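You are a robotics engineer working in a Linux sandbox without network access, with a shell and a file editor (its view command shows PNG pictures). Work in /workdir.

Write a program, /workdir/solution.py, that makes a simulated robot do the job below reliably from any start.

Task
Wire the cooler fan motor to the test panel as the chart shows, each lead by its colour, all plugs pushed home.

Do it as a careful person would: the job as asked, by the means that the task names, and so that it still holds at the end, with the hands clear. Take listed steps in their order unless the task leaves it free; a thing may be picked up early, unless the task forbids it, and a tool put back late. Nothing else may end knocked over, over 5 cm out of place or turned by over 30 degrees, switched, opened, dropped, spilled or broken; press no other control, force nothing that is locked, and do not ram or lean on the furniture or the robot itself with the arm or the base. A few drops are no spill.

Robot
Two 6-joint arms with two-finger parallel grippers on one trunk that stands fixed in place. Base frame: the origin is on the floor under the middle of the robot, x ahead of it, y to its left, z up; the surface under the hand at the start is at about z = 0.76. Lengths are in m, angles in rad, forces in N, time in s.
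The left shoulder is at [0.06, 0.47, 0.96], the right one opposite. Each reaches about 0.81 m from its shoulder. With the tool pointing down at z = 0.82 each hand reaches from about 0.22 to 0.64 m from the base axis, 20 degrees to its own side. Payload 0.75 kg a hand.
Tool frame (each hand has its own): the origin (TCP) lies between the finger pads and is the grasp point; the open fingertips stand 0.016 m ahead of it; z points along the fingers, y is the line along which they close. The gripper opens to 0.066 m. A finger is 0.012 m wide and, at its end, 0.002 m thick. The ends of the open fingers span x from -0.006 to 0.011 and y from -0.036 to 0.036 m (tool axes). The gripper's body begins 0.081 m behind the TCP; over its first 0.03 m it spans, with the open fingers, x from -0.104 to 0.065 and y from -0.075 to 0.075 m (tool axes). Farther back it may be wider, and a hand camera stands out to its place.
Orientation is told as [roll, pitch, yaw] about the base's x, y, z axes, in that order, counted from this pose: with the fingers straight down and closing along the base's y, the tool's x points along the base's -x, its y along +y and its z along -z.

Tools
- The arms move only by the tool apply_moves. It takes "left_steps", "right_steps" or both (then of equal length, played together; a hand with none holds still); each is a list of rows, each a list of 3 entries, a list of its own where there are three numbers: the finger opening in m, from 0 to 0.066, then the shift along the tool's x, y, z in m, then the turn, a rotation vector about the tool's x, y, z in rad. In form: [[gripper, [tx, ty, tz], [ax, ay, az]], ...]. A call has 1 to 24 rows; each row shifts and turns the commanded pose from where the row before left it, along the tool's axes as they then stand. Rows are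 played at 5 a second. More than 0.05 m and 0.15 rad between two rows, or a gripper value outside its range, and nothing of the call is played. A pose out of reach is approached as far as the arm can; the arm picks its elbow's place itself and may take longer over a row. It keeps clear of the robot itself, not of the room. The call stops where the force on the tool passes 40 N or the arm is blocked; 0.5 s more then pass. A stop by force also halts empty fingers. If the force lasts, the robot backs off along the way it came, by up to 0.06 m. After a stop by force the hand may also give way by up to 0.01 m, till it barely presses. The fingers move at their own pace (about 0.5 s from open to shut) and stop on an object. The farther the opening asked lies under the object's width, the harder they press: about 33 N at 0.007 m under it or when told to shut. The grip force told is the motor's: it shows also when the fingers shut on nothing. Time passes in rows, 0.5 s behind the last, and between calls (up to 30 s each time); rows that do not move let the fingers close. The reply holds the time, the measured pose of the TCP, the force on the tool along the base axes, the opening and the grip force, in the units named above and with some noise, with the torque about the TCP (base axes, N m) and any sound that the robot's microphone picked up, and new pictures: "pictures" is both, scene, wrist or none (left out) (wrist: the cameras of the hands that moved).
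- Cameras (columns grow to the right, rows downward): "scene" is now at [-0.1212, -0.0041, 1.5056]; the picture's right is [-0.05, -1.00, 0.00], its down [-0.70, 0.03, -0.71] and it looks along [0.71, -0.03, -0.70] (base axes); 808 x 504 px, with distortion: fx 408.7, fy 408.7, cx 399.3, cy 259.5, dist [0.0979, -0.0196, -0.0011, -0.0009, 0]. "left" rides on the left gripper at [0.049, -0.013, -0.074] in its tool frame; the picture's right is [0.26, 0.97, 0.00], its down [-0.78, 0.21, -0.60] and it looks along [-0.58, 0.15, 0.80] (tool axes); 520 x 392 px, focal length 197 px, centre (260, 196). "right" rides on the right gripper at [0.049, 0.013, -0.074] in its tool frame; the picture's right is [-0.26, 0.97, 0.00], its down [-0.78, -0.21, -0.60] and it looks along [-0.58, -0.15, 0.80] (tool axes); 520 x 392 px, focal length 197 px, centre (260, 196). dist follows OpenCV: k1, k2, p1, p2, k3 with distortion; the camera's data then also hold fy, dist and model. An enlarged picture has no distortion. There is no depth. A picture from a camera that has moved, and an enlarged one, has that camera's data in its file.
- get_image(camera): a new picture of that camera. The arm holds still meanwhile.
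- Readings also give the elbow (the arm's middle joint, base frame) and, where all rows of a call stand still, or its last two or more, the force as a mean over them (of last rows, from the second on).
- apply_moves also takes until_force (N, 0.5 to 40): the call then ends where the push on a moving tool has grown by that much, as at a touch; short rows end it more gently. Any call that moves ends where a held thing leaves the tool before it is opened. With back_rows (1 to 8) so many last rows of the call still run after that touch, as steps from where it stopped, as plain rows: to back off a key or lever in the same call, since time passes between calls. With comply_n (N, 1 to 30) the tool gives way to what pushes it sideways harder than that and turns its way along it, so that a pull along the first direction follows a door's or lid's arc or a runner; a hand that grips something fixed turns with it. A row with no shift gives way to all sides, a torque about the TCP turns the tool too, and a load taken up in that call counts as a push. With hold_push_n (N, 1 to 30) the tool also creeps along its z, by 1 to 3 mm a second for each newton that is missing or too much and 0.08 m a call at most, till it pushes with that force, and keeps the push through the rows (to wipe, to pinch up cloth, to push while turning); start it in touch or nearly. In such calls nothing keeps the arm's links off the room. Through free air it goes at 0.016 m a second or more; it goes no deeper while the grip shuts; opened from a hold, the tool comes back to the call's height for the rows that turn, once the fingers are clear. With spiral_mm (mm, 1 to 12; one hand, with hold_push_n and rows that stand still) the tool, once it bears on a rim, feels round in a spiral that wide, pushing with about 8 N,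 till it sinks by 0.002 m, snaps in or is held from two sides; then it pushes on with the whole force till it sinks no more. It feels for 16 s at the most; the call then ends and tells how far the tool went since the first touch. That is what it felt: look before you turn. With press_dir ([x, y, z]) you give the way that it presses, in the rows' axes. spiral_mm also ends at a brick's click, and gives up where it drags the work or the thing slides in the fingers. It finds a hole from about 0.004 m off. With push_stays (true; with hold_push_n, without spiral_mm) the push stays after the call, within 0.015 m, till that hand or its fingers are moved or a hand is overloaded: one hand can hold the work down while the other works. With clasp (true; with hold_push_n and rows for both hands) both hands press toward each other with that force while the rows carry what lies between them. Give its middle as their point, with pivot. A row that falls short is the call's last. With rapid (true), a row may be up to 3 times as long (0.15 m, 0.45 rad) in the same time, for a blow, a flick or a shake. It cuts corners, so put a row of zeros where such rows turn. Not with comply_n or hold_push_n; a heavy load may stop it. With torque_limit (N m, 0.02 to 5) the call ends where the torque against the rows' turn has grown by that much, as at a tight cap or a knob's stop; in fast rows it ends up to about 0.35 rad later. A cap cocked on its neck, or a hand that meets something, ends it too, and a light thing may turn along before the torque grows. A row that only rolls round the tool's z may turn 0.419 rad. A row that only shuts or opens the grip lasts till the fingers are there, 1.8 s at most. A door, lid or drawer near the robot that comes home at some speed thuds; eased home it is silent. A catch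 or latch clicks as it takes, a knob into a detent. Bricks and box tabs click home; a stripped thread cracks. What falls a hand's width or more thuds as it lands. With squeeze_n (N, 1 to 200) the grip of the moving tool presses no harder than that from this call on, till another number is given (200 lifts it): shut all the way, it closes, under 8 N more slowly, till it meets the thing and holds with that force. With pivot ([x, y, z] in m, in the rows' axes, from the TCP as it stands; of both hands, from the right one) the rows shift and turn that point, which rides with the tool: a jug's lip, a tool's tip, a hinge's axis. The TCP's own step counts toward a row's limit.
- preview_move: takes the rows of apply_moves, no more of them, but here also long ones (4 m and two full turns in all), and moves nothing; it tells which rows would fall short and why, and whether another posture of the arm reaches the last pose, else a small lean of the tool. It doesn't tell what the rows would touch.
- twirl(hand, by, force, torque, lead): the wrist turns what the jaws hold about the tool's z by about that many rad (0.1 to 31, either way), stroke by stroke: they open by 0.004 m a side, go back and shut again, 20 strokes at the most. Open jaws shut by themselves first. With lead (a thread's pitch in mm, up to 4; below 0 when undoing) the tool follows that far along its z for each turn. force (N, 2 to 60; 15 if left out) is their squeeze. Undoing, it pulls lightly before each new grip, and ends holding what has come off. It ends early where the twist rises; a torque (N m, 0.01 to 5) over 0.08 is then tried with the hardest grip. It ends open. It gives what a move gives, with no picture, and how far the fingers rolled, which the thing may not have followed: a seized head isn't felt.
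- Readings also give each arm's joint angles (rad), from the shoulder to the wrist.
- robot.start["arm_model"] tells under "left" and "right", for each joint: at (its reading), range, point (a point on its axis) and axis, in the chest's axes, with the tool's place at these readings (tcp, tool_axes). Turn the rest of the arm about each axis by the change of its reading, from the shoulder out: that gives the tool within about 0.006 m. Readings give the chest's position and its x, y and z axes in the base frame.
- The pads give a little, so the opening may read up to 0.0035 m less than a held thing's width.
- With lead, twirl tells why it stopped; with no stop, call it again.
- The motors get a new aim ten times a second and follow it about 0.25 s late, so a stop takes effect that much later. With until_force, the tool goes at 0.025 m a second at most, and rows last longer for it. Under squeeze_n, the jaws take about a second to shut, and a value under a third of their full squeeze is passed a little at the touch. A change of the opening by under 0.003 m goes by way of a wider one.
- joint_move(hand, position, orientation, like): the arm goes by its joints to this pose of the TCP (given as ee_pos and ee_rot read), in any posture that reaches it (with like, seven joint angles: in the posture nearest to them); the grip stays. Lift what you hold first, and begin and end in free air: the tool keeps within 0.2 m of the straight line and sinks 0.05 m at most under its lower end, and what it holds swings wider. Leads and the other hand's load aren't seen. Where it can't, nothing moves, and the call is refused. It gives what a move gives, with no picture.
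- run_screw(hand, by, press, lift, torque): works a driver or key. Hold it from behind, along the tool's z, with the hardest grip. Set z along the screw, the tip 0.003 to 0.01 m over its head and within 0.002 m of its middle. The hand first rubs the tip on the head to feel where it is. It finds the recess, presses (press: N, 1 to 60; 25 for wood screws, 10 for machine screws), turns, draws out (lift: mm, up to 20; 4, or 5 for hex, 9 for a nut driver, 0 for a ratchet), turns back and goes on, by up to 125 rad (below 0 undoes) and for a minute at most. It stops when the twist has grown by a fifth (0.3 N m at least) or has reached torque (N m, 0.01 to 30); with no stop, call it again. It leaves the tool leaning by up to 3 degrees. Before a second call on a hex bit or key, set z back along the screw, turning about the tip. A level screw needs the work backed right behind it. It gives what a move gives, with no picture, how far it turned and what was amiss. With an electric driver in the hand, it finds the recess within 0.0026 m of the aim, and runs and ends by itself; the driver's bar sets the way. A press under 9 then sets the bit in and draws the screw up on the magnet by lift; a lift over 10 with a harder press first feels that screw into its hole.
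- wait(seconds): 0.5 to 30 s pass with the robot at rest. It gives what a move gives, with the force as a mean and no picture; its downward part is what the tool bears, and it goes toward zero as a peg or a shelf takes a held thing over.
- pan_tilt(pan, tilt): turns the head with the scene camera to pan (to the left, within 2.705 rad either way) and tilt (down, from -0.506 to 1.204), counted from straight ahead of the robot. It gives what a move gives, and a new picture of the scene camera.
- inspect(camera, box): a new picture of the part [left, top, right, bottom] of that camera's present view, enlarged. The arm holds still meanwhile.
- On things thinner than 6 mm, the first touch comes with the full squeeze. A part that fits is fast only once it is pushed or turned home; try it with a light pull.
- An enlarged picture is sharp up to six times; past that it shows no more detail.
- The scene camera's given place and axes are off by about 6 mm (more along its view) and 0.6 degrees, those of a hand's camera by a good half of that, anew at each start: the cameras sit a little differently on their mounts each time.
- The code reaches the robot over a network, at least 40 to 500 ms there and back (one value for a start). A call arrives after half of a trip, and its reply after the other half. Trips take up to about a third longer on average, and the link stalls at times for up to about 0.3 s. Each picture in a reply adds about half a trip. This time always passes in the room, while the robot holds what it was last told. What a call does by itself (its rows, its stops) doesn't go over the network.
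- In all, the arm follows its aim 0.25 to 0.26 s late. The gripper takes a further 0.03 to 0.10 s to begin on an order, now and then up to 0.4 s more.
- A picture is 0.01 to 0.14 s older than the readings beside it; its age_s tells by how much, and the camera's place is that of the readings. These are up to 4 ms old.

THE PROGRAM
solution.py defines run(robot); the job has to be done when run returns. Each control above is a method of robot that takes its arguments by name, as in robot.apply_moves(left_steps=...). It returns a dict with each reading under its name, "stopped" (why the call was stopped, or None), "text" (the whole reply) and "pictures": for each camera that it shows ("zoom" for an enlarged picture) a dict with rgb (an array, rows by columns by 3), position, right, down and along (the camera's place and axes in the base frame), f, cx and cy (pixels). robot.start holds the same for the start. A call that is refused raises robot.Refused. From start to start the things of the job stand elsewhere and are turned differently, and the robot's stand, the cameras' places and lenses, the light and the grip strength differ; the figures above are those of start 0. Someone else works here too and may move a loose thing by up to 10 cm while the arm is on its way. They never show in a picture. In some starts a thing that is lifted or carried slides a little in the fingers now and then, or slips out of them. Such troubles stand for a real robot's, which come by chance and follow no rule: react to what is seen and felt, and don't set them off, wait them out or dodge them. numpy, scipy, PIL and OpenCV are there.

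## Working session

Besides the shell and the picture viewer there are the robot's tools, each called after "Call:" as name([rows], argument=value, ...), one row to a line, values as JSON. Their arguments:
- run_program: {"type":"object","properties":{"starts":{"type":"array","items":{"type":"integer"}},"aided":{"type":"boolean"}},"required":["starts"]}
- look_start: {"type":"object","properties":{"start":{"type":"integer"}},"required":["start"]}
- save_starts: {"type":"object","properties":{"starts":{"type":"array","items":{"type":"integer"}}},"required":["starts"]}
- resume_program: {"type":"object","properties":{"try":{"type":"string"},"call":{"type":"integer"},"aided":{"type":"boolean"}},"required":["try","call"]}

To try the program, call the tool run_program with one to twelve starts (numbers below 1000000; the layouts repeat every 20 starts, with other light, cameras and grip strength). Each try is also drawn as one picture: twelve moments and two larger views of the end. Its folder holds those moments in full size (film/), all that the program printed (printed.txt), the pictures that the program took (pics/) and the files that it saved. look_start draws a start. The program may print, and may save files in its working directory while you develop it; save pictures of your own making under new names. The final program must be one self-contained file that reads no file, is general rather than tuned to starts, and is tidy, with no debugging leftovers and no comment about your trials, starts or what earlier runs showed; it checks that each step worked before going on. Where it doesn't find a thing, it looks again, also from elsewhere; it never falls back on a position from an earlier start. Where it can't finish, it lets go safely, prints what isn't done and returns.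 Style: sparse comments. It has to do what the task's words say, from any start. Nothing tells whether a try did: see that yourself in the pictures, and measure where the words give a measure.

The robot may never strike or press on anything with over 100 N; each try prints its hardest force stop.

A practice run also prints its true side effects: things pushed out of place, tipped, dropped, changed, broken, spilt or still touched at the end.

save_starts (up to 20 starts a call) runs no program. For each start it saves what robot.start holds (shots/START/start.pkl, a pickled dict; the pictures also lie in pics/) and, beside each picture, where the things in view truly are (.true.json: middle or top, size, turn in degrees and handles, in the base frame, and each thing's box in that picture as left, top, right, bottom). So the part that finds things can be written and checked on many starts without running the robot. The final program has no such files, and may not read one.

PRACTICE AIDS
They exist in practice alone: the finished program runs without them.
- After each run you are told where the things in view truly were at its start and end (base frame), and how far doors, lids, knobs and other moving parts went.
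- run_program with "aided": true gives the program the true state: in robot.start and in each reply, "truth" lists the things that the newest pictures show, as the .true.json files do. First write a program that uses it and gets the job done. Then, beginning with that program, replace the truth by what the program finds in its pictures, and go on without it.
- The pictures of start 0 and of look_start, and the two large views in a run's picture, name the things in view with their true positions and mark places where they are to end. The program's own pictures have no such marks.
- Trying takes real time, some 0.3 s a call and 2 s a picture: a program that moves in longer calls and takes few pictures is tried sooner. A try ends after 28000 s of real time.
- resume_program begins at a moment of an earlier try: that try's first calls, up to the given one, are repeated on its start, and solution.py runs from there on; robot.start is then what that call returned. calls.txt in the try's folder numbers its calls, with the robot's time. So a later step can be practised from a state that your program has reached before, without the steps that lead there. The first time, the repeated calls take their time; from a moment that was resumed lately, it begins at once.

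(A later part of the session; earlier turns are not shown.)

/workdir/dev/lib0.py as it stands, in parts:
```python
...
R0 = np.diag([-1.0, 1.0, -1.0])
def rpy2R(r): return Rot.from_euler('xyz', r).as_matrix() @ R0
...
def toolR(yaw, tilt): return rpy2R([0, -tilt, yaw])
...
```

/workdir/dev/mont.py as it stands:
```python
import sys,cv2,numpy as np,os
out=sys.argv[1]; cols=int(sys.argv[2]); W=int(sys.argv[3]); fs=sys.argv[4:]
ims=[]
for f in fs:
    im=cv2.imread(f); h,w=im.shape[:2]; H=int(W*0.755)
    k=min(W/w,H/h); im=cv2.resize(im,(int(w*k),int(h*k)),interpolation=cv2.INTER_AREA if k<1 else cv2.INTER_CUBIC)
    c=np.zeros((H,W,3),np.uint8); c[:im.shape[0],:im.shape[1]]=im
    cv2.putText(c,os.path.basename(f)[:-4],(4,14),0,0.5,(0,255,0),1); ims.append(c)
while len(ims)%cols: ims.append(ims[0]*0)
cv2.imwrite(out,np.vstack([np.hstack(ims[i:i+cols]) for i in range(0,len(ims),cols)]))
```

```bash
cd /workdir; python3 - <<'E'
import pickle
for s in (0,7,12):
    L=pickle.load(open(f'runs/006_start{s}/log.pkl','rb'))
    seen=set()
    for i,(n,k,r) in enumerate(L):
        for l in r['text'].split('\n'):
            if not l.startswith(('left_','right_','clock','chest','head')) and 'joints allow' not in l and 'times;' not in l: print(s,i+1,l[:330])
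E
grep -n "cal right" runs/006_start12/printed.txt | cut -c1-150; grep -h "down left\|still left\|shut left" runs/006_*/printed.txt | cut -c1-150
```

```text
0 13 stopped in row 7 (left hand): the force on the tool changed by as much as was asked; the commanded pose now lies on the row's line, as far along as the tool got
0 33 stops so far: 1, the hardest at 40 N
0 33 stopped in row 4 (right hand): the force on the tool passed its limit at 40 N (the readings are from after the stop); the commanded pose is now the measured one
0 35 stops so far: 1, the hardest at 40 N
0 35 stopped in row 2 (right hand): the force on the tool changed by as much as was asked; the commanded pose now lies on the row's line, as far along as the tool got
0 36 stops so far: 1, the hardest at 40 N
0 37 stops so far: 1, the hardest at 40 N
0 38 stops so far: 1, the hardest at 40 N
0 40 stops so far: 1, the hardest at 40 N
0 41 stops so far: 1, the hardest at 40 N
0 42 stops so far: 1, the hardest at 40 N
0 44 stops so far: 1, the hardest at 40 N
0 45 stops so far: 1, the hardest at 40 N
0 46 stops so far: 1, the hardest at 40 N
0 47 stops so far: 1, the hardest at 40 N
0 48 taken
7 13 stopped in row 6 (left hand): the force on the tool changed by as much as was asked; the commanded pose now lies on the row's line, as far along as the tool got
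7 35 stopped in row 7 (right hand): the force on the tool changed by as much as was asked; the commanded pose now lies on the row's line, as far along as the tool got
7 41 stops so far: 1, the hardest at 59 N
7 41 stopped in row 3 (right hand): the force on the tool passed its limit at 59 N (the readings are from after the stop); the commanded pose is now the measured one
7 42 stops so far: 1, the hardest at 59 N
7 44 stops so far: 1, the hardest at 59 N
7 45 stops so far: 1, the hardest at 59 N
7 46 stops so far: 1, the hardest at 59 N
7 47 stops so far: 1, the hardest at 59 N
7 48 taken
12 6 left hand out of reach, approached as far as the arm can: row 2 (row 2: the arm can't take that pose from this posture; short by 0.005 m and 0.017 rad)
12 7 left hand out of reach, approached as far as the arm can: row 1 (row 1: the arm can't take that pose from this posture; short by 0.011 m and 0.087 rad)
12 8 left hand out of reach, approached as far as the arm can: row 1 (row 1: the arm can't take that pose from this posture; short by 0.031 m and 0.122 rad)
12 10 left hand out of reach, approached as far as the arm can: row 8 (row 8: the arm is stretched; short by 0.016 m and 0.052 rad)
12 13 left hand out of reach, approached as far as the arm can: row 1 (row 1: joint 2 at its end (1 is at the shoulder); short by 0.011 m and 0.0 rad)
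12 29 right hand out of reach, approached as far as the arm can: row 1 (row 1: the arm can't take that pose from this posture; short by 0.013 m and 0.105 rad)
12 30 right hand out of reach, approached as far as the arm can: row 1 (row 1: the arm can't take that pose from this posture; short by 0.034 m and 0.14 rad)
12 31 right hand out of reach, approached as far as the arm can: row 1 (row 1: the arm can't take that pose from this posture; short by 0.016 m and 0.105 rad)
12 32 right hand out of reach, approached as far as the arm can: row 1 (row 1: the arm can't take that pose from this posture; short by 0.033 m and 0.122 rad)
12 35 stopped in row 3 (right hand): the force on the tool changed by as much as was asked; the commanded pose now lies on the row's line, as far along as the tool got
12 40 right hand out of reach, approached as far as the arm can: row 4 (row 4: joint 4 at its end (1 is at the shoulder); short by 0.03 m and 0.122 rad)
12 41 stops so far: 1, the hardest at 40 N
12 41 stopped in row 3 (right hand): the force on the tool passed its limit at 40 N (the readings are from after the stop); the commanded pose is now the measured one
12 42 stops so far: 1, the hardest at 40 N
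12 44 stops so far: 1, the hardest at 40 N
12 45 stops so far: 1, the hardest at 40 N
12 46 stops so far: 1, the hardest at 40 N
12 47 right hand out of reach, approached as far as the arm can: row 5 (row 5: joint 5 at its end (1 is at the shoulder); short by 0.012 m and 0.017 rad)
12 47 stops so far: 1, the hardest at 40 N
12 48 taken
20:26 cal right t 36.9 cmd [ 0.3197 -0.3448  0.9969] err mm [-1.1631  0.6427  3.4016] deg [ 0.4 -0.4  0.3] F [1.0, -0.3, 3.3] w 0.0658 0.1 STOP None
21:27 cal right t 38.2 cmd [ 0.3455 -0.2459  0.998 ] err mm [-3.5149 -0.1165 -1.4709] deg [0.9 0.2 0.1] F [-3.9, -2.9, -4.3] w 0.0658 0.2 STOP None
22:28 cal right t 40.0 cmd [ 0.3402 -0.2331  0.9219] err mm [2.8567 1.884  3.7016] deg [ 0.6 -0.2 -0.5] F [2.5, 0.5, 2.7] w 0.0658 0.1 STOP None
23:29 cal right t 40.9 cmd [ 0.3582 -0.1673  0.9343] err mm [-15.2853 -64.0528  -9.7313] deg [  6.9 -14.   29.3] F [-1.5, -1.6, 1.2] w 0.0658 0.1 STOP
24:30 cal right t 41.8 cmd [ 0.3885 -0.1073  0.9185] err mm [ -45.8838 -123.6531    5.4647] deg [  6.6 -19.7  44.1] F [-1.3, -1.4, 0.9] w 0.0658 0.0 S
25:31 cal right t 42.7 cmd [ 0.3826 -0.1461  0.9762] err mm [-40.4564 -85.5286 -53.1947] deg [ 14.3 -24.3  19.4] F [-0.7, -0.6, -0.8] w 0.0658 0.1 STO
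13 down left t 23.8 cmd [0.4432 0.3156 0.756 ] err mm [ 1.1524 -3.7631 23.1   ] deg [-0.7 -0.3 -0.1] F [-1.5, -0.1, 1.5] w 0.0302 0.4 STOP stopped in 
14 still left t 24.8 cmd [0.4432 0.3156 0.756 ] err mm [ 1.1524 -3.8631 23.1   ] deg [-0.6 -0.2 -0.2] F [4.1, -0.7, -0.3] w 0.0302 1.1 STOP None
15 shut left t 25.9 cmd [0.4444 0.3117 0.7791] err mm [-0.3 -0.1  0.1] deg [-0.1  0.  -0. ] F [2.3, -0.4, 0.0] w 0.0102 33.0 STOP None
13 down left t 18.5 cmd [0.4976 0.359  0.756 ] err mm [152.2728 -81.2671  92.6   ] deg [-10.6 -15.4 -32.1] F [-5.8, 1.0, 1.6] w 0.0302 0.1 STOP None
14 still left t 19.4 cmd [0.4976 0.359  0.756 ] err mm [152.2728 -81.2671  92.6   ] deg [-10.6 -15.4 -32.1] F [-4.0, 0.8, 1.2] w 0.0302 0.0 STOP None
15 shut left t 20.5 cmd [0.6499 0.2777 0.8486] err mm [ 0.1  0.  -0.1] deg [0. 0. 0.] F [-1.1, 0.0, 0.9] w 0.0002 26.7 STOP None
13 down left t 27.0 cmd [0.4752 0.3386 0.756 ] err mm [ 0.2524 -2.7631 24.8   ] deg [-0.7 -0.   0.1] F [-2.0, 1.1, 0.3] w 0.03 0.1 STOP stopped in row
14 still left t 28.3 cmd [0.4752 0.3386 0.756 ] err mm [-0.1476 -2.5631 24.8   ] deg [-0.5  0.  -0.1] F [1.3, -0.3, 0.2] w 0.03 0.1 STOP None
15 shut left t 29.7 cmd [0.4751 0.336  0.7808] err mm [-0.3 -0.1  0. ] deg [ 0.1  0.  -0. ] F [4.2, -0.3, -0.4] w 0.0102 32.0 STOP None
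```

View /workdir/runs/006_start7/film.png

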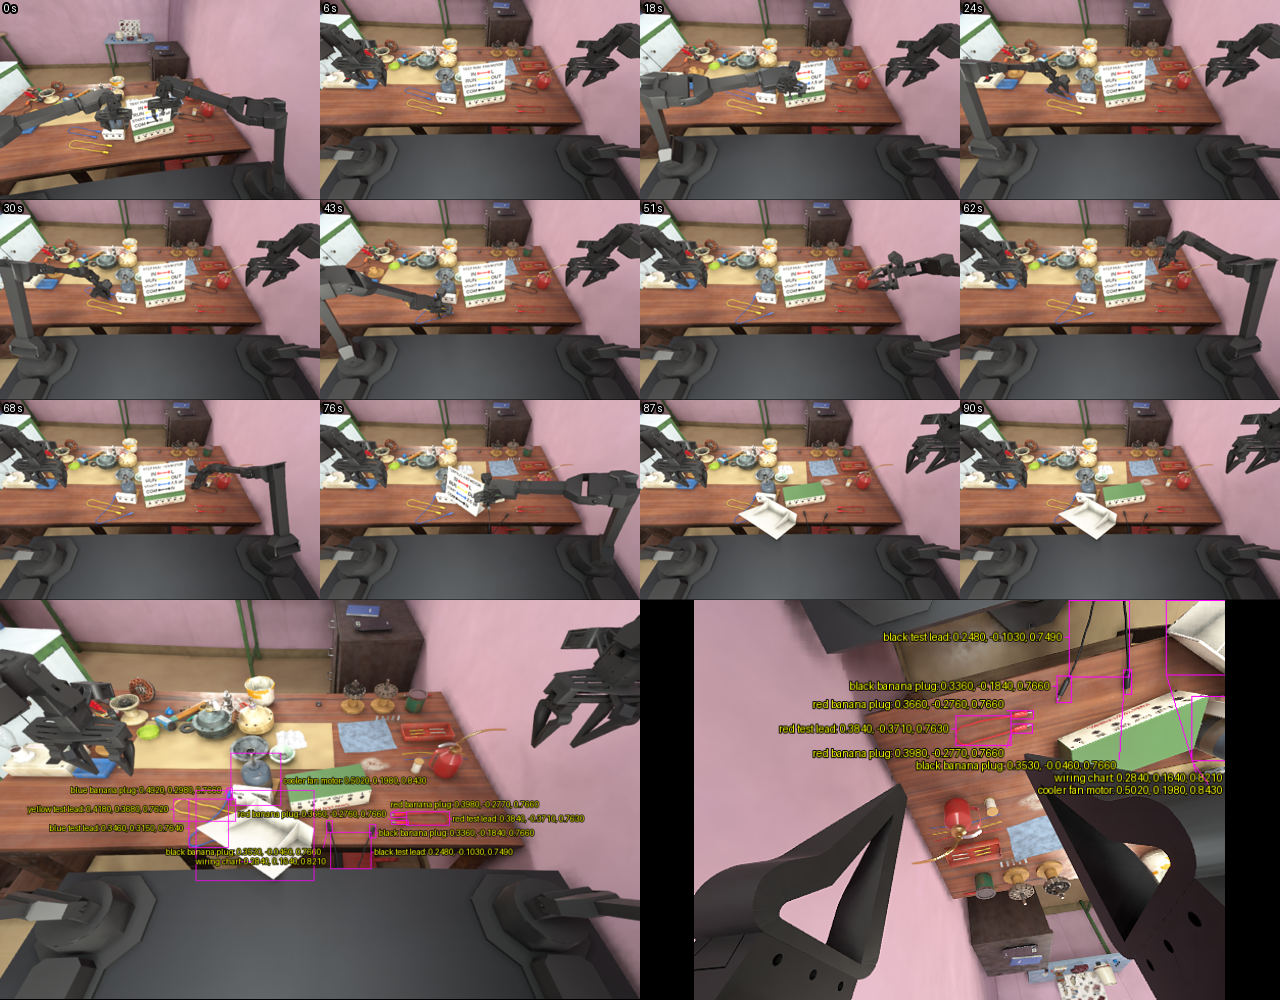

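```bash
cd /workdir; cat > dev/t3.py <<'E'
import sys,pickle,json; sys.path.insert(0,'dev')
from lib0 import *
def frame(a,dep):
    yaw=np.radians(a['yaw']+90); d=np.array([np.cos(yaw),np.sin(yaw),0]); e=np.array([-d[1],d[0],0])
    o=np.array(a['centre'])-dep*d; o[2]=0.8
    return o,d,e,yaw
for i in range(20):
    T={a['name']:a for a in json.load(open(f'shots/{i}/pics/000_scene.true.json'))['things']}
    m=frame(T['cooler fan motor'],0.065); p=frame(T['fan test panel'],0.0625)
    out=[]
    for nm,F,off in(('START',m,0),('COM',m,-0.04),('N',p,.105),('2.5',p,.021),('OUT',p,-.021)):
        o,d,e,yaw=F; s=o+off*e; t=[]
        for sg in(1,-1):
            for roll in range(0,95,5):
                R=Rot.from_rotvec(d*np.radians(-sg*roll)).as_matrix()@toolR(yaw,np.radians(22))
                w=s-0.012*d-0.21*R[:,2]
                if np.linalg.norm(w-[0.06,0.47*sg,0.96])<0.592: break
            t.append(roll)
        out.append('%s L%2d R%2d'%(nm,*t))
    print(i,' | '.join(out))
E
python3 dev/t3.py; cd runs/006_start0/pics; ls *.png | tr '\n' ' '; python3 ../../../dev/mont.py /workdir/pics/b.png 4 400 $(ls *left.png | tail -10) $(ls *zoom.png | head -3) $(ls *right.png | sed -n '2p;4p;6p')
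```

```text
0 START L 0 R25 | COM L 0 R15 | N L 0 R 0 | 2.5 L20 R 0 | OUT L35 R 0
1 START L 0 R 0 | COM L 0 R 0 | N L 0 R 0 | 2.5 L25 R 0 | OUT L35 R 0
2 START L 0 R15 | COM L 0 R 5 | N L 0 R 0 | 2.5 L 0 R 0 | OUT L 5 R 0
3 START L 0 R35 | COM L 0 R20 | N L 0 R 5 | 2.5 L 0 R 0 | OUT L 0 R 0
4 START L 0 R35 | COM L 0 R20 | N L 5 R 0 | 2.5 L30 R 0 | OUT L50 R 0
5 START L 0 R50 | COM L 0 R35 | N L 0 R 0 | 2.5 L 5 R 0 | OUT L15 R 0
6 START L 0 R40 | COM L 0 R25 | N L 0 R 0 | 2.5 L 0 R 0 | OUT L 5 R 0
7 START L 0 R60 | COM L 0 R40 | N L 0 R 0 | 2.5 L 0 R 0 | OUT L15 R 0
8 START L 0 R40 | COM L 0 R25 | N L 0 R 0 | 2.5 L15 R 0 | OUT L30 R 0
9 START L 0 R10 | COM L 0 R 0 | N L 0 R 0 | 2.5 L15 R 0 | OUT L30 R 0
10 START L 0 R15 | COM L 0 R 0 | N L 0 R 0 | 2.5 L 5 R 0 | OUT L20 R 0
11 START L 0 R10 | COM L 0 R 0 | N L 0 R 0 | 2.5 L20 R 0 | OUT L30 R 0
12 START L 0 R55 | COM L 0 R40 | N L 0 R10 | 2.5 L 0 R 0 | OUT L10 R 0
13 START L 0 R35 | COM L 0 R20 | N L 0 R 0 | 2.5 L 0 R 0 | OUT L 0 R 0
14 START L 0 R10 | COM L 0 R 0 | N L 0 R 0 | 2.5 L 0 R 0 | OUT L10 R 0
15 START L 0 R50 | COM L 0 R35 | N L 0 R 5 | 2.5 L 0 R 0 | OUT L 0 R 0
16 START L 0 R 0 | COM L 0 R 0 | N L 0 R 0 | 2.5 L20 R 0 | OUT L35 R 0
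17 START L 0 R50 | COM L 0 R35 | N L 0 R 0 | 2.5 L 0 R 0 | OUT L 5 R 0
18 START L 0 R25 | COM L 0 R15 | N L 0 R 0 | 2.5 L 0 R 0 | OUT L10 R 0
19 START L 0 R25 | COM L 0 R10 | N L 0 R 0 | 2.5 L 0 R 0 | OUT L10 R 0
000_left.png 000_right.png 000_scene.png 003_scene.png 004_left.png 005_left.png 006_left.png 008_left.png 009_left.png 010_left.png 013_left.png 014_zoom.png 015_left.png 020_zoom.png 021_left.png 023_left.png 025_zoom.png 031_right.png 033_right.png 034_right.png 035_right.png 036_right.png 038_right.png 040_right.png 042_zoom.png 043_right.png 047_zoom.png 049_right.png 050_right.png 053_zoom.png 059_scene.png 060_zoom.png 061_zoom.png 062_zoom.png 
```

View /workdir/pics/b.png

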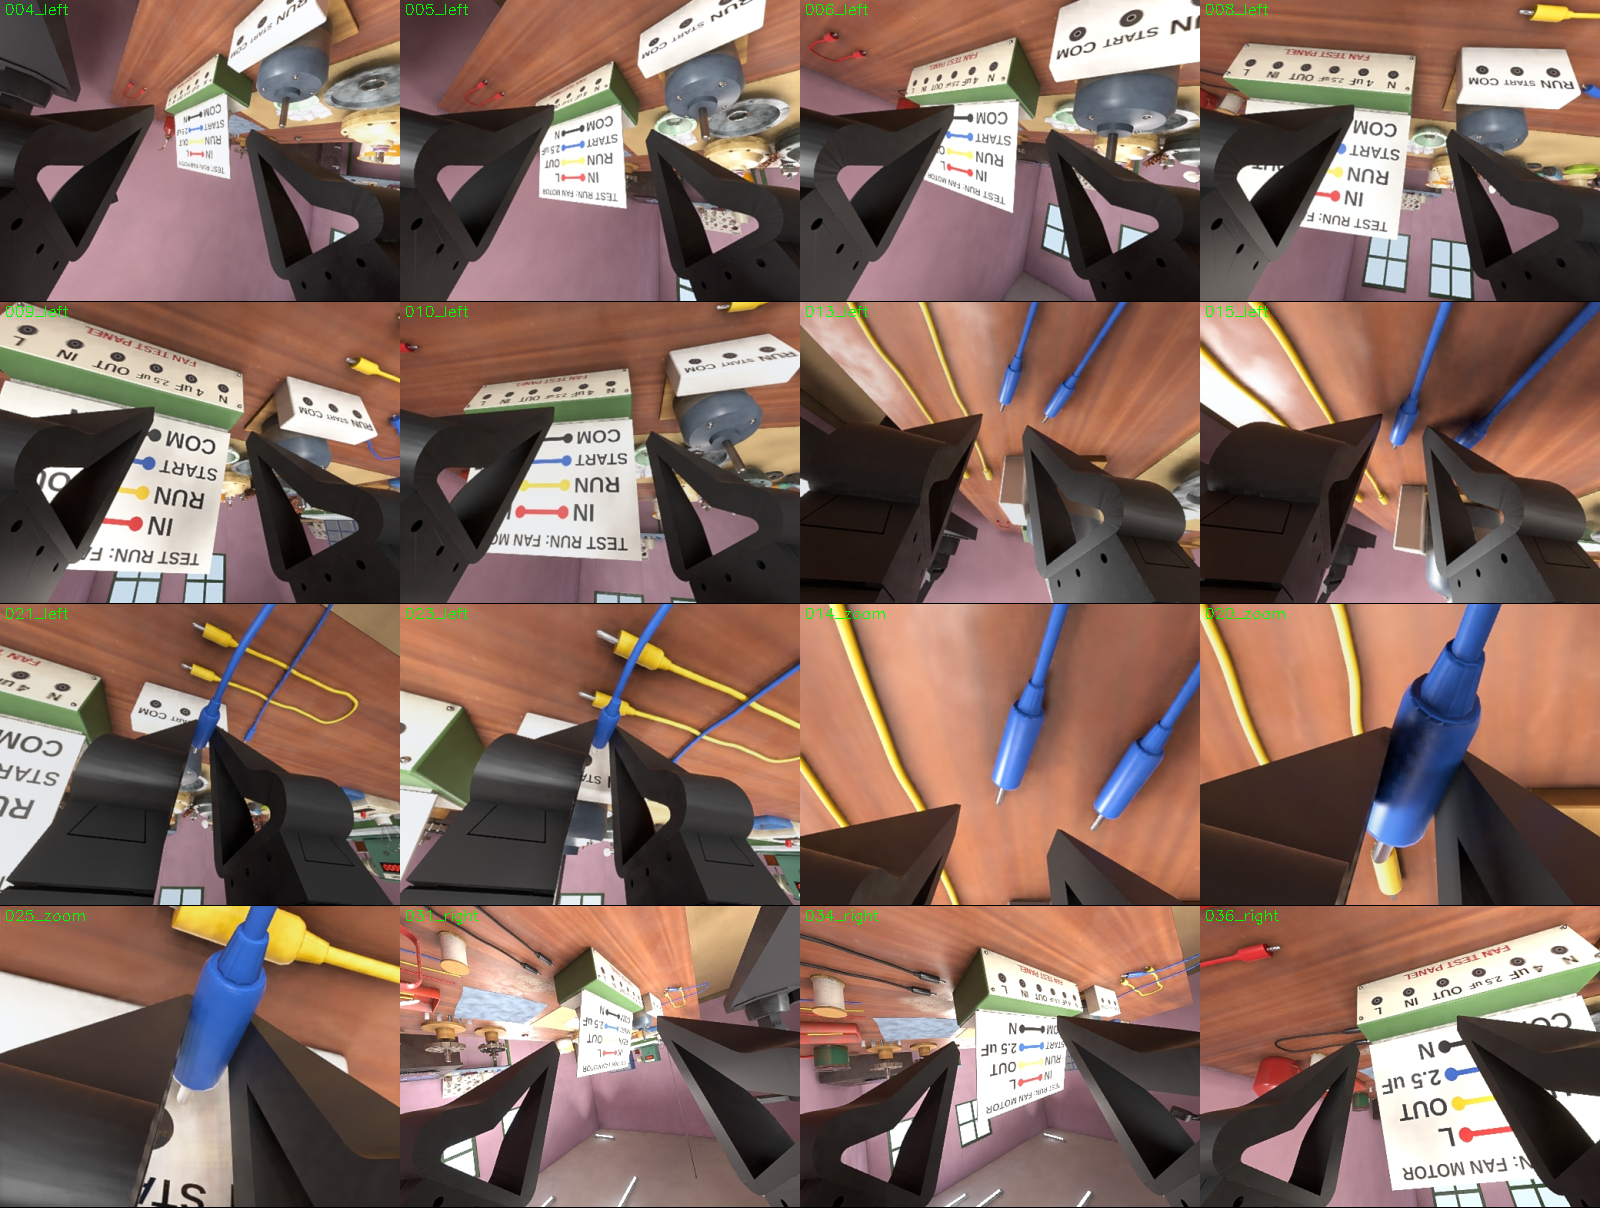

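```bash
cd /workdir; cat > dev/vis0.py <<'E'
import numpy as np, cv2
from scipy.spatial.transform import Rotation as Rot
from scipy.optimize import least_squares
UP=np.array([0,0,1.0])
def rotv(v): return Rot.from_rotvec(v).as_matrix()
class Cam:
    def __init__(s,p):
        s.C=np.array(p['position'],float); s.A=Rot.from_matrix(np.array([p['right'],p['down'],p['along']])).as_matrix()
        s.f,s.c=p['f'],np.array([p['cx'],p['cy']]); s.rgb=p['rgb']; s.img=p['rgb'].astype(np.float32)
    def moved(s,x,about=None):
        o=object.__new__(Cam); o.__dict__.update(s.__dict__); R=rotv(x[3:6]); a=s.C if about is None else about
        o.C=R@(s.C-a)+a+x[:3]; o.A=s.A@R.T; return o
    def px(s,P):
        v=(np.asarray(P)-s.C)@s.A.T; return s.c+s.f*v[...,:2]/np.maximum(v[...,2:],1e-4)
    def ray(s,uv):
        uv=np.asarray(uv,float); return np.concatenate([(uv-s.c)/s.f,np.ones(uv.shape[:-1]+(1,))],-1)@s.A
    def onz(s,uv,z):
        d=s.ray(uv); return s.C+d*((z-s.C[2])/d[...,2:])
def sample(img,uv):
    uv=np.asarray(uv,np.float32); sh=uv.shape[:-1]; m=uv.reshape(-1,sh[-1],2)
    o=cv2.remap(img,m[...,0],m[...,1],cv2.INTER_LINEAR,borderMode=cv2.BORDER_REPLICATE)
    return o.reshape(sh+img.shape[2:])
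def blobs(cam):
    g=cv2.GaussianBlur(cam.img.mean(2),(0,0),0.6); out=[]
    bg=cv2.morphologyEx(g,cv2.MORPH_CLOSE,np.ones((41,41),np.uint8))
    for t in (0.55,0.7,0.82):
        cs,_=cv2.findContours(((g<t*bg)&(bg>90)).astype(np.uint8),cv2.RETR_CCOMP,cv2.CHAIN_APPROX_NONE)
        for c in cs:
            if len(c)<10 or len(c)>300 or cv2.contourArea(c,True)>0: continue
            (u,v),(a,b),an=cv2.fitEllipse(c); ar=cv2.contourArea(c)
            if ar<8 or abs(ar/(np.pi*a*b/4)-1)>0.08 or cv2.contourArea(cv2.convexHull(c))>1.12*ar+2: continue
            if all(np.hypot(u-o[0],v-o[1])>3 for o in out): out.append((u,v,max(a,b)+1,min(a,b)+1))
    return np.array(out).reshape(-1,4)
E
cat > dev/t4.py <<'E'
import sys,pickle,json; sys.path.insert(0,'dev')
from vis0 import *; from lib0 import rpy2R
np.set_printoptions(precision=1,suppress=True,linewidth=170)
def frame(a,dep):
    yaw=np.radians(a['yaw']+90); d=np.array([np.cos(yaw),np.sin(yaw),0]); e=np.array([-d[1],d[0],0])
    o=np.array(a['centre'])-dep*d; o[2]=0.8
    return o,d,e,yaw
rng=np.random.default_rng(0); out=[]; ims=[]
for st in (0,7,12):
    L=pickle.load(open(f'runs/006_start{st}/log.pkl','rb'))
    T={a['name']:a for a in json.load(open(f'shots/{st}/pics/000_scene.true.json'))['things']}
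    m=frame(T['cooler fan motor'],0.065); p=frame(T['fan test panel'],0.0625)
    S=np.array([p[0]+p[2]*k*0.042 for k in np.arange(-2.5,3)]+[m[0]+m[2]*k*0.04 for k in(-1,0,1)])
    for i,(n,k,r) in enumerate(L):
        if i+1 not in list(range(4,10))+list(range(26,32)): continue
        h=list(r['pictures'])[0]; cam=Cam(r['pictures'][h]); B=blobs(cam); tcp=np.array(r[h+'_ee_pos'])
        if len(B)<4: continue
        X=np.c_[rng.normal(0,.003,(6000,3)),rng.normal(0,.045,(6000,3))]
        def cost(x):
            u=cam.moved(x,tcp).px(S); d=np.linalg.norm(u[:,None]-B[None,:,:2],axis=2); return np.minimum(d.min(1),8).sum()
        cs=np.array([cost(x) for x in X]); best=None
        for x in X[np.argsort(cs)[:10]]:
            for thr in(8,4,2):
                d=np.linalg.norm(cam.moved(x,tcp).px(S)[:,None]-B[None,:,:2],axis=2); ok=d.min(1)<thr; j=d.argmin(1)
                x=least_squares(lambda x:np.r_[(cam.moved(x,tcp).px(S[ok])-B[j[ok],:2]).ravel()/0.4,x[:3]/0.005,x[3:]/0.06],x).x
            if best is None or cost(x)<best[0]: best=(cost(x),x,ok,j)
        c,x,ok,j=best
        res=np.abs(cam.moved(x,tcp).px(S[ok])-B[j[ok],:2]).mean() if ok.any() else 9
        print(st,i+1,h,ok.astype(int),'%.2f'%res,x[:3]*1e3,np.degrees(x[3:]),'tool',np.degrees(rpy2R(r[h+'_ee_rot']).T@x[3:]),np.array(r[h+'_joint angles'])[[0,1,3,4,5,6]])
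        out.append((st,h,r,np.where(ok)[0],B[j[ok],:2],S))
pickle.dump(out,open('dev/cal.pkl','wb'))
E
python3 dev/t4.py
```

```text
0 5 left [0 0 0 0 1 1 1 1 0] 0.21 [ 0.4  2.9 -2.7] [1.1 1.8 1.3] tool [-0.1  2.  -1.4] [ 0.9  0.1  1.8 -0.   0.7  0.1]
0 6 left [1 1 1 1 1 1 1 1 0] 0.20 [ 8.4  2.4 -0.4] [0.1 0.6 3.3] tool [-2.3  0.5 -2.4] [ 1.   0.2  2.  -1.2  0.2  1.3]Traceback (most recent call last):
  File "/workdir/dev/t4.py", line 16, in <module>
    h=list(r['pictures'])[0]; cam=Cam(r['pictures'][h]); B=blobs(cam); tcp=np.array(r[h+'_ee_pos'])
                                                           ~~~~~^^^^^
  File "/workdir/dev/vis0.py", line 31, in blobs
    if ar<8 or abs(ar/(np.pi*a*b/4)-1)>0.08 or cv2.contourArea(cv2.convexHull(c))>1.12*ar+2: continue
                   ~~^^~~~~~~~~~~~~
ZeroDivisionError: float division by zero
```

```bash
cd /workdir; sed -i 's/if ar<8 or abs/if ar<8 or min(a,b)<1 or abs/' dev/vis0.py; python3 dev/t4.py
```

```text
0 5 left [0 0 0 0 1 1 1 1 0] 0.21 [ 0.4  2.9 -2.7] [1.1 1.8 1.3] tool [-0.1  2.  -1.4] [ 0.9  0.1  1.8 -0.   0.7  0.1]
0 6 left [1 1 1 1 1 1 1 1 0] 0.20 [ 8.4  2.4 -0.4] [0.1 0.6 3.3] tool [-2.3  0.5 -2.4] [ 1.   0.2  2.  -1.2  0.2  1.3]
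0 7 left [1 1 1 1 1 1 1 1 1] 0.23 [7.5 4.9 0.4] [1.  0.4 2. ] tool [-1.8  0.7 -1.2] [ 1.1  0.5  1.4 -0.6  0.9  1.1]
0 8 left [1 1 1 1 1 1 1 1 1] 0.27 [ 6.4  6.7 -0.7] [1.5 1.7 2. ] tool [-2.3  1.7 -1. ] [ 1.1  1.   0.6 -0.5  1.4  1.2]
0 9 left [1 1 1 1 1 1 1 1 1] 0.25 [ 4.7  3.7 -1.2] [1.7 0.7 2.3] tool [-1.9  1.4 -1.8] [ 1.   0.7  0.9 -0.2  1.3  0.7]
0 27 right [1 1 0 0 0 0 0 0 0] 0.07 [-0.3 -1.2  0.3] [ 0.7  0.3 -1.2] tool [ 0.1 -0.4  1.3] [ 0.2 -0.3  2.2  0.5  0.8 -0.9]
0 28 right [1 1 1 1 1 0 0 0 0] 0.11 [ 2.8 -6.6 -2.3] [-0.1 -1.1 -0.1] tool [ 0.7 -0.6 -0.6] [ 0.2 -0.2  2.6  1.4  0.4 -1.8]
0 29 right [1 1 1 1 1 1 0 0 0] 0.09 [ 1.8 -7.  -4.8] [ 0.6  1.4 -0.6] tool [-0.5  1.2  1. ] [ 0.7 -0.1  2.2 -0.5  0.5  0.8]
0 30 right [1 1 1 1 1 1 0 0 0] 0.07 [ 1.3 -9.2 -6.3] [0.5 1.8 0.1] tool [-0.6  1.8  0.2] [ 0.9  0.2  1.9 -0.5  0.8  1.2]
0 31 right [1 1 1 1 1 1 0 0 0] 0.08 [ 0.9 -4.5 -4.3] [ 0.4  1.  -0.6] tool [-0.5  0.7  0.8] [ 0.7  0.   1.9 -0.1  0.9  0.3]
7 4 left [0 0 0 0 0 1 1 1 1] 0.04 [-0.7 -0.2  2.5] [ 0.  -2.5 -2.6] tool [ 0.6 -1.5  3.3] [ 0.9 -0.6  2.5  0.1  0.4 -0.1]
7 5 left [0 0 0 0 1 1 1 1 1] 0.08 [-2.5 -3.6  4.7] [-0.5 -1.6 -3.2] tool [ 1.3 -1.6  3. ] [ 1.1 -0.1  2.  -0.3  0.7  0.6]
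7 6 left [1 1 1 1 1 1 1 1 1] 0.14 [-9.  -8.8  1.7] [ 0.3 -0.7 -2.6] tool [ 1.6 -0.4  2.2] [ 1.2  0.   2.2 -1.3  0.5  1.8]
7 7 left [1 1 1 1 1 1 1 1 1] 0.12 [-5.9 -8.3  1.1] [-0.1 -2.  -3.2] tool [ 1.7 -2.   2.7] [ 1.2  0.4  1.6 -0.6  1.   1.5]
7 8 left [1 1 1 1 1 1 1 1 1] 0.12 [-5.7 -6.   1.6] [-0.1 -2.1 -3. ] tool [ 1.9 -2.   2.4] [ 1.2  0.7  1.1 -0.5  1.3  1.5]
7 9 left [1 1 1 1 1 1 1 1 1] 0.09 [-4.2 -7.1  0.5] [-0.2 -2.6 -2.3] tool [ 0.4 -2.6  2.3] [ 1.1  0.4  1.3 -0.3  1.2  0.9]
7 26 right [1 0 0 0 0 0 0 0 0] 0.01 [ 1.1 -0.2  0.2] [-0.  -1.9 -2.1] tool [ 2.8 -0.4  0. ] [-0.2 -0.1  2.2  0.9  1.2 -1.9]
7 27 right [1 1 1 0 0 0 0 0 0] 0.10 [ 0.2 -3.7  0.6] [ 1.3  0.8 -1.5] tool [-0.3 -0.8  1.9] [ 0.4 -0.2  2.1  0.5  0.9 -1. ]
7 28 right [1 1 1 1 1 0 0 0 0] 0.06 [  2.9 -10.8  -2.1] [ 0.6  1.2 -2.1] tool [0.6 0.1 2.4] [ 0.4 -0.1  2.4  1.4  0.5 -1.9]
7 29 right [1 1 1 1 1 1 0 0 0] 0.05 [-0.8 -5.3 -1.3] [ 0.9  3.3 -1.2] tool [-1.3  2.5  2.3] [ 0.8 -0.   2.2 -0.4  0.5  0.6]
7 30 right [1 1 1 1 1 1 0 0 0] 0.06 [-2.  -3.2 -2.2] [ 0.3  3.9 -1.1] tool [-0.5  3.8  1.5] [ 1.   0.2  1.8 -0.5  0.8  1. ]
7 31 right [1 1 1 1 1 1 0 0 0] 0.08 [-1.5 -3.9  1.3] [ 0.5  2.6 -1.3] tool [-1.4  1.8  1.9] [ 0.8  0.1  1.8 -0.1  0.9  0.2]
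12 4 left [0 0 0 0 0 0 1 1 0] 0.05 [ 1.5 -0.4 -0.7] [ 3.5 -2.  -1.7] tool [-0.7  2.6  3.4] [ 0.2 -0.2  2.2  1.   0.8 -1.6]
12 5 left [0 0 0 1 1 1 1 0 0] 0.16 [ 2.4 -2.3  0.4] [ 1.5 -2.7 -2.7] tool [-1.1 -0.3  3.9] [ 0.7 -0.   1.9  0.2  0.7 -0.4]
12 6 left [0 1 1 1 1 1 1 0 0] 0.14 [ 1.1 -5.   5.3] [ 3.  -1.1 -2.2] tool [-0.1  1.6  3.5] [ 0.7  0.   2.2  1.1  0.1 -1.2]
12 7 left [1 1 1 1 1 1 1 1 0] 0.22 [ 2.1 -5.   1.9] [ 1.9 -1.5 -2.5] tool [0.2 0.5 3.4] [ 0.8  0.   2.2  0.9  0.1 -0.9]
12 8 left [1 1 1 1 1 1 1 1 0] 0.25 [ 2.2 -5.3  2.1] [ 1.7 -1.6 -2.8] tool [0.4 0.2 3.6] [ 0.8  0.   2.2  0.7  0.1 -0.7]
12 27 right [1 1 1 1 0 0 0 0 0] 0.05 [ 0.2 -0.4  0.4] [-2.1 -0.5  2.1] tool [ 0.4  1.2 -2.7] [ 0.6 -0.3  2.2  0.2  0.7 -0.3]
12 28 right [1 1 1 1 1 1 0 0 0] 0.13 [ 2.7 -0.8 -2.5] [-2.3 -0.8  2.1] tool [-0.1  0.9 -3.2] [ 0.7 -0.2  2.5  0.2 -0.  -0.1]
12 29 right [1 1 1 1 1 0 0 0 0] 0.06 [ 0.7 -0.8 -0.2] [-2.6 -0.4  1.8] tool [ 0.2  1.3 -2.9] [ 0.7 -0.2  2.5  0.1 -0.  -0.1]
12 30 right [1 1 1 1 1 1 0 0 0] 0.09 [ 2.  -0.4 -1.6] [-2.4 -0.6  2.1] tool [-0.   1.1 -3. ] [ 0.7 -0.2  2.5  0.1 -0.  -0.1]
12 31 right [1 1 1 1 1 1 0 0 0] 0.06 [ 0.8 -0.7 -0.3] [-2.6 -0.4  1.8] tool [ 0.1  1.3 -2.9] [ 0.7 -0.2  2.5  0.1 -0.  -0.1]
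```

```bash
cd /workdir; cat > dev/t5.py <<'E'
import sys,pickle,json; sys.path.insert(0,'dev')
from vis0 import *; from lib0 import rpy2R; from kin import *
np.set_printoptions(precision=1,suppress=True,linewidth=170)
D=pickle.load(open('dev/cal.pkl','rb'))
for st in (0,7,12):
    s0=pickle.load(open(f'shots/{st}/start.pkl','rb')); A={h:Arm(s0,h) for h in('left','right')}
    V=[d for d in D if d[0]==st and len(d[3])>=4]
    def model(x,v):
        _,h,r,idx,uv,S=v; k=0 if h=='left' else 12
        q=np.array(r[h+'_joint angles'])[J6]; p0,R0=A[h].fk(q); p1,R1=A[h].fk(q+x[k:k+6])
        cam=Cam(r['pictures'][h]); Cl=R0.T@(cam.C-p0)+x[k+6:k+9]; Al=cam.A@R0@rotv(x[k+9:k+12]).T
        cam.C=p1+R1@Cl; cam.A=Al@R1.T
        S=S.copy()
        for sl,b in((slice(0,6),x[24:27]),(slice(6,9),x[27:30])):
            c=S[sl].mean(0); S[sl]=(S[sl]-c)@rotv([0,0,b[2]]).T+c+[b[0],b[1],0]
        return (cam.px(S[idx])-uv)
    sig=np.r_[[0.015]*3,[0.035]*3,[0.002]*3,[0.005]*3]; sig=np.r_[sig,sig,[0.001,0.001,0.005]*2]
    f=lambda x:np.r_[np.concatenate([model(x,v).ravel() for v in V])/0.5,x/sig]
    x=least_squares(f,np.zeros(30),x_scale=sig).x
    print(st,'L',np.degrees(x[:6]),x[6:9]*1e3,np.degrees(x[9:12]),'R',np.degrees(x[12:18]),x[18:21]*1e3,np.degrees(x[21:24]),x[24:]*1e3)
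    print([ (v[1][0],model(x,v).mean(0).round(1).tolist(),model(x,v).std(0).max().round(1)) for v in V])
E
python3 dev/t5.py | sed 's/np.float64//g'
```

```text
0 L [-0.4  1.4 -1.  -1.1  2.9  1.7] [ 7.1 -5.4 -7.1] [ 0.3 -2.7  0. ] R [-0.   0.5  0.2  1.1 -0.2 -0.2] [-0.7 -7.1  1.4] [-0.2 -0.1  0.1] [-0.4  1.6 -1.3 -2.4  3.8  6.1]
[('l', [-0.7, -0.8], (0.3)), ('l', [0.6, -0.4], (1.0)), ('l', [-0.4, 1.0], (0.5)), ('l', [0.2, -0.7], (0.8)), ('l', [0.2, 0.8], (0.6)), ('r', [0.0, 0.1], (0.7)), ('r', [0.4, 0.1], (0.4)), ('r', [-0.2, -0.1], (0.3)), ('r', [-0.2, -0.1], (0.3))]
7 L [ 0.7  0.7 -0.4 -1.2 -1.2 -0.9] [ 1.5  0.3 -4.4] [ 0.3 -0.7  0. ] R [-0.5  0.2  0.1  1.7 -0.5 -0. ] [ 5.9 -3.7 -1.8] [-0.   0.2  0.1] [ 1.5  0.  -0.6  0.1  0.4  3.4]
[('l', [0.3, -0.3], (0.4)), ('l', [-0.4, -0.1], (0.3)), ('l', [0.2, 0.2], (0.7)), ('l', [-0.8, -0.2], (0.3)), ('l', [0.4, 0.2], (0.4)), ('l', [0.2, 0.1], (0.2)), ('r', [-0.1, 0.3], (0.2)), ('r', [0.6, -0.1], (0.2)), ('r', [-0.1, 0.0], (0.3)), ('r', [-0.4, -0.2], (0.2))]
12 L [ 0.7  0.5 -0.6 -2.1 -0.9 -1.3] [0.5 0.2 1.1] [0.  0.1 0. ] R [-0.2  0.4  0.1 -0.2 -0.3 -3.2] [-0.8  0.5  1.7] [ 0.   0.2 -0.1] [ 0.4  0.6 -1.8 -0.5 -0.5 -0.9]
[('l', [0.0, 0.0], (0.1)), ('l', [0.1, 0.0], (0.6)), ('l', [0.0, -0.0], (0.3)), ('l', [-0.1, -0.0], (0.2)), ('r', [0.0, -0.1], (0.2)), ('r', [-0.2, 0.2], (0.2)), ('r', [0.0, -0.0], (0.1)), ('r', [0.2, 0.0], (0.1)), ('r', [0.0, -0.1], (0.1))]
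```

```bash
cd /workdir; cat > dev/t6.py <<'E'
import sys,pickle,json; sys.path.insert(0,'dev')
from vis0 import *; from lib0 import rpy2R; from kin import *
np.set_printoptions(precision=1,suppress=True,linewidth=170)
for run,st in (('004_start0',0),('006_start0',0),('006_start7',7)):
    L=pickle.load(open(f'runs/{run}/log.pkl','rb')); s0=pickle.load(open(f'shots/{st}/start.pkl','rb'))
    for h in('left','right'):
        A=Arm(s0,h); p=np.array(s0[h+'_ee_pos']); R=rpy2R(s0[h+'_ee_rot']); qp=np.array(s0[h+'_joint angles'])[J6]; E=[];V=[]
        for n,k,r in L:
            if n!='apply_moves' or h+'_steps' not in k: continue
            for g,t,a in k[h+'_steps']: p=p+R@t; R=R@rotv(a)
            if r['stopped']: break
            q=np.array(r[h+'_joint angles'])[J6]; qc,_=A.ik(p,R,q)
            if p[2]>0.79: E.append((qc-q)*1e3); V.append((q-qp)*1e3)
            qp=q
        E=np.array(E);V=np.array(V)
        if len(E)<6: continue
        print(run,h,len(E))
        for j in range(6):
            print('  j',j+1,'+',np.sort(E[V[:,j]>3,j])[::max(1,len(E)//18)],'-',np.sort(E[V[:,j]<-3,j])[::max(1,len(E)//18)])
E
python3 dev/t6.py
cat > dev/t7.py <<'E'
import sys,pickle,json; sys.path.insert(0,'dev')
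from vis0 import *
L=pickle.load(open('runs/006_start0/log.pkl','rb'))
ims=[]
for i in (3,4,25,26):
    p=list(L[i][2]['pictures'].values())[0]; im=cv2.rotate(p['rgb'][:,:,::-1].copy(),cv2.ROTATE_180)
    ims.append(cv2.resize(im[130:392,100:420],None,fx=2.2,fy=2.2,interpolation=cv2.INTER_CUBIC))
cv2.imwrite('pics/a.png',np.vstack([np.hstack(ims[:2]),np.hstack(ims[2:])]))
E
python3 dev/t7.py
```

```text
004_start0 left 45
  j 1 + [-1.8  3.5  4.2  4.9  5.3] - [-3.  -1.7 -1.4 -0.2  0.2  0.3]
  j 2 + [ 8.8 11.7 12. ] - [-14.4   7.9]
  j 3 + [-7.3  6.1  7.1  7.5  8.5  8.8] - [-6.4 -5.3 -5.1 -4.9  4.1]
  j 4 + [-8.1 -6.9 -6.3 -5.5 -3.7  0.7] - [-11.5 -11.  -10.5  -8.4  -4. ]
  j 5 + [1.8 3.3 4.1 6.2 7.6] - [-8.5 -6.6 -5.3 -4.  -3.5]
  j 6 + [ 1.1  8.6  9.3  9.5 10.1 11.2] - [-2.4  2.4  2.8  3.   4.8  4.9  5.5]
006_start0 left 10
  j 1 + [-5.6 -1.6  0.1  0.6  1.2  3.1  4.4] - [-3.3  1.4  8.3]
  j 2 + [ 8.4  8.8  9.5 11.6 12.5 17.3] - [-28.3 -18.6 -15.6   6.7]
  j 3 + [-0.7  1.7  4.6  5.   8.7 12. ] - [-31.4 -13.8 -11.3  -7.3]
  j 4 + [-9.8 -9.8 -6.2  2.6  5.5  5.7  7.8] - [-11.1  -9.3]
  j 5 + [-4.   4.5  7.2  7.7 16.5] - [-10.6  -7.1  -4.5  -0.7   5.3]
  j 6 + [-2.2 -1.2  3.7  9.6] - [-8.6 -3.5 -2.9  2.5  4.3  7.2]
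006_start0 right 9
  j 1 + [-2.8  5.1  5.9  7.7  8. ] - [ 2.3  3.1  4.8 10.9]
  j 2 + [ 3.   3.6  5.4  9.  11.7] - [-12.1 -10.7  -6.5   5.5]
  j 3 + [ 3.6  6.8  7.9 10.8] - [-12.9 -10.3  -8.4  -5.7  -1. ]
  j 4 + [-6.8 -6.7 -2.  -1.4 38.3] - [-22.7 -18.8 -10.5]
  j 5 + [-6.6 -4.2  0.5  0.8] - [-13.9  -6.9  -6.7  -5.7  -0.5]
  j 6 + [-1.5 11.8 16.3 22.7] - [-34.   -7.9  -6.5  -1.3   7.1]
006_start7 left 10
  j 1 + [-6.5 -2.6 -1.  -1.   9.7] - [-6.2 -6.   4.1  8.6]
  j 2 + [ 4.3 10.1 10.6 12.2 18.4] - [-20.4  -8.2  -5.5   6.1  14.7]
  j 3 + [-22.8  -7.7   1.9   3.9  10.1  17.1] - [-19.1 -14.8 -11.5  -0.2]
  j 4 + [-18.4 -11.6  -8.8  -7.6   6.5  10.6  12.1] - [-36.2   4.9]
  j 5 + [-6.7 -5.5  2.   4.2  8.2] - [-14.1 -10.6  -4.3   0.5   2. ]
  j 6 + [-6.1 -0.7  3.3 27.3] - [-7.4 -2.   3.4  5.6 10.9 21.6]
006_start7 right 10
  j 1 + [-4.3 -3.1 -0.   0.7] - [-5.8 -5.7 -0.7 -0.5]
  j 2 + [-6.6  3.1  4.   6.1  9.6 13.4] - [-10.4  -8.6  -1.9  -1.8]
  j 3 + [-19.1  -6.4  -3.   13.8] - [-22.3 -16.6 -15.5 -15.3 -11.3  -5.7]
  j 4 + [-33.9  -9.8  -9.3  -5.4  -5.4   0.1] - [-15.5 -10.6  -6.9]
  j 5 + [-4.1  5.1  6.  10.2 12. ] - [-9.4 -6.6  0.2  3.2  3.3]
  j 6 + [-2.9 -0.2 -0.   3.7] - [-11.8 -10.2  -7.9  -3.9  -3.4  23.4]
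```

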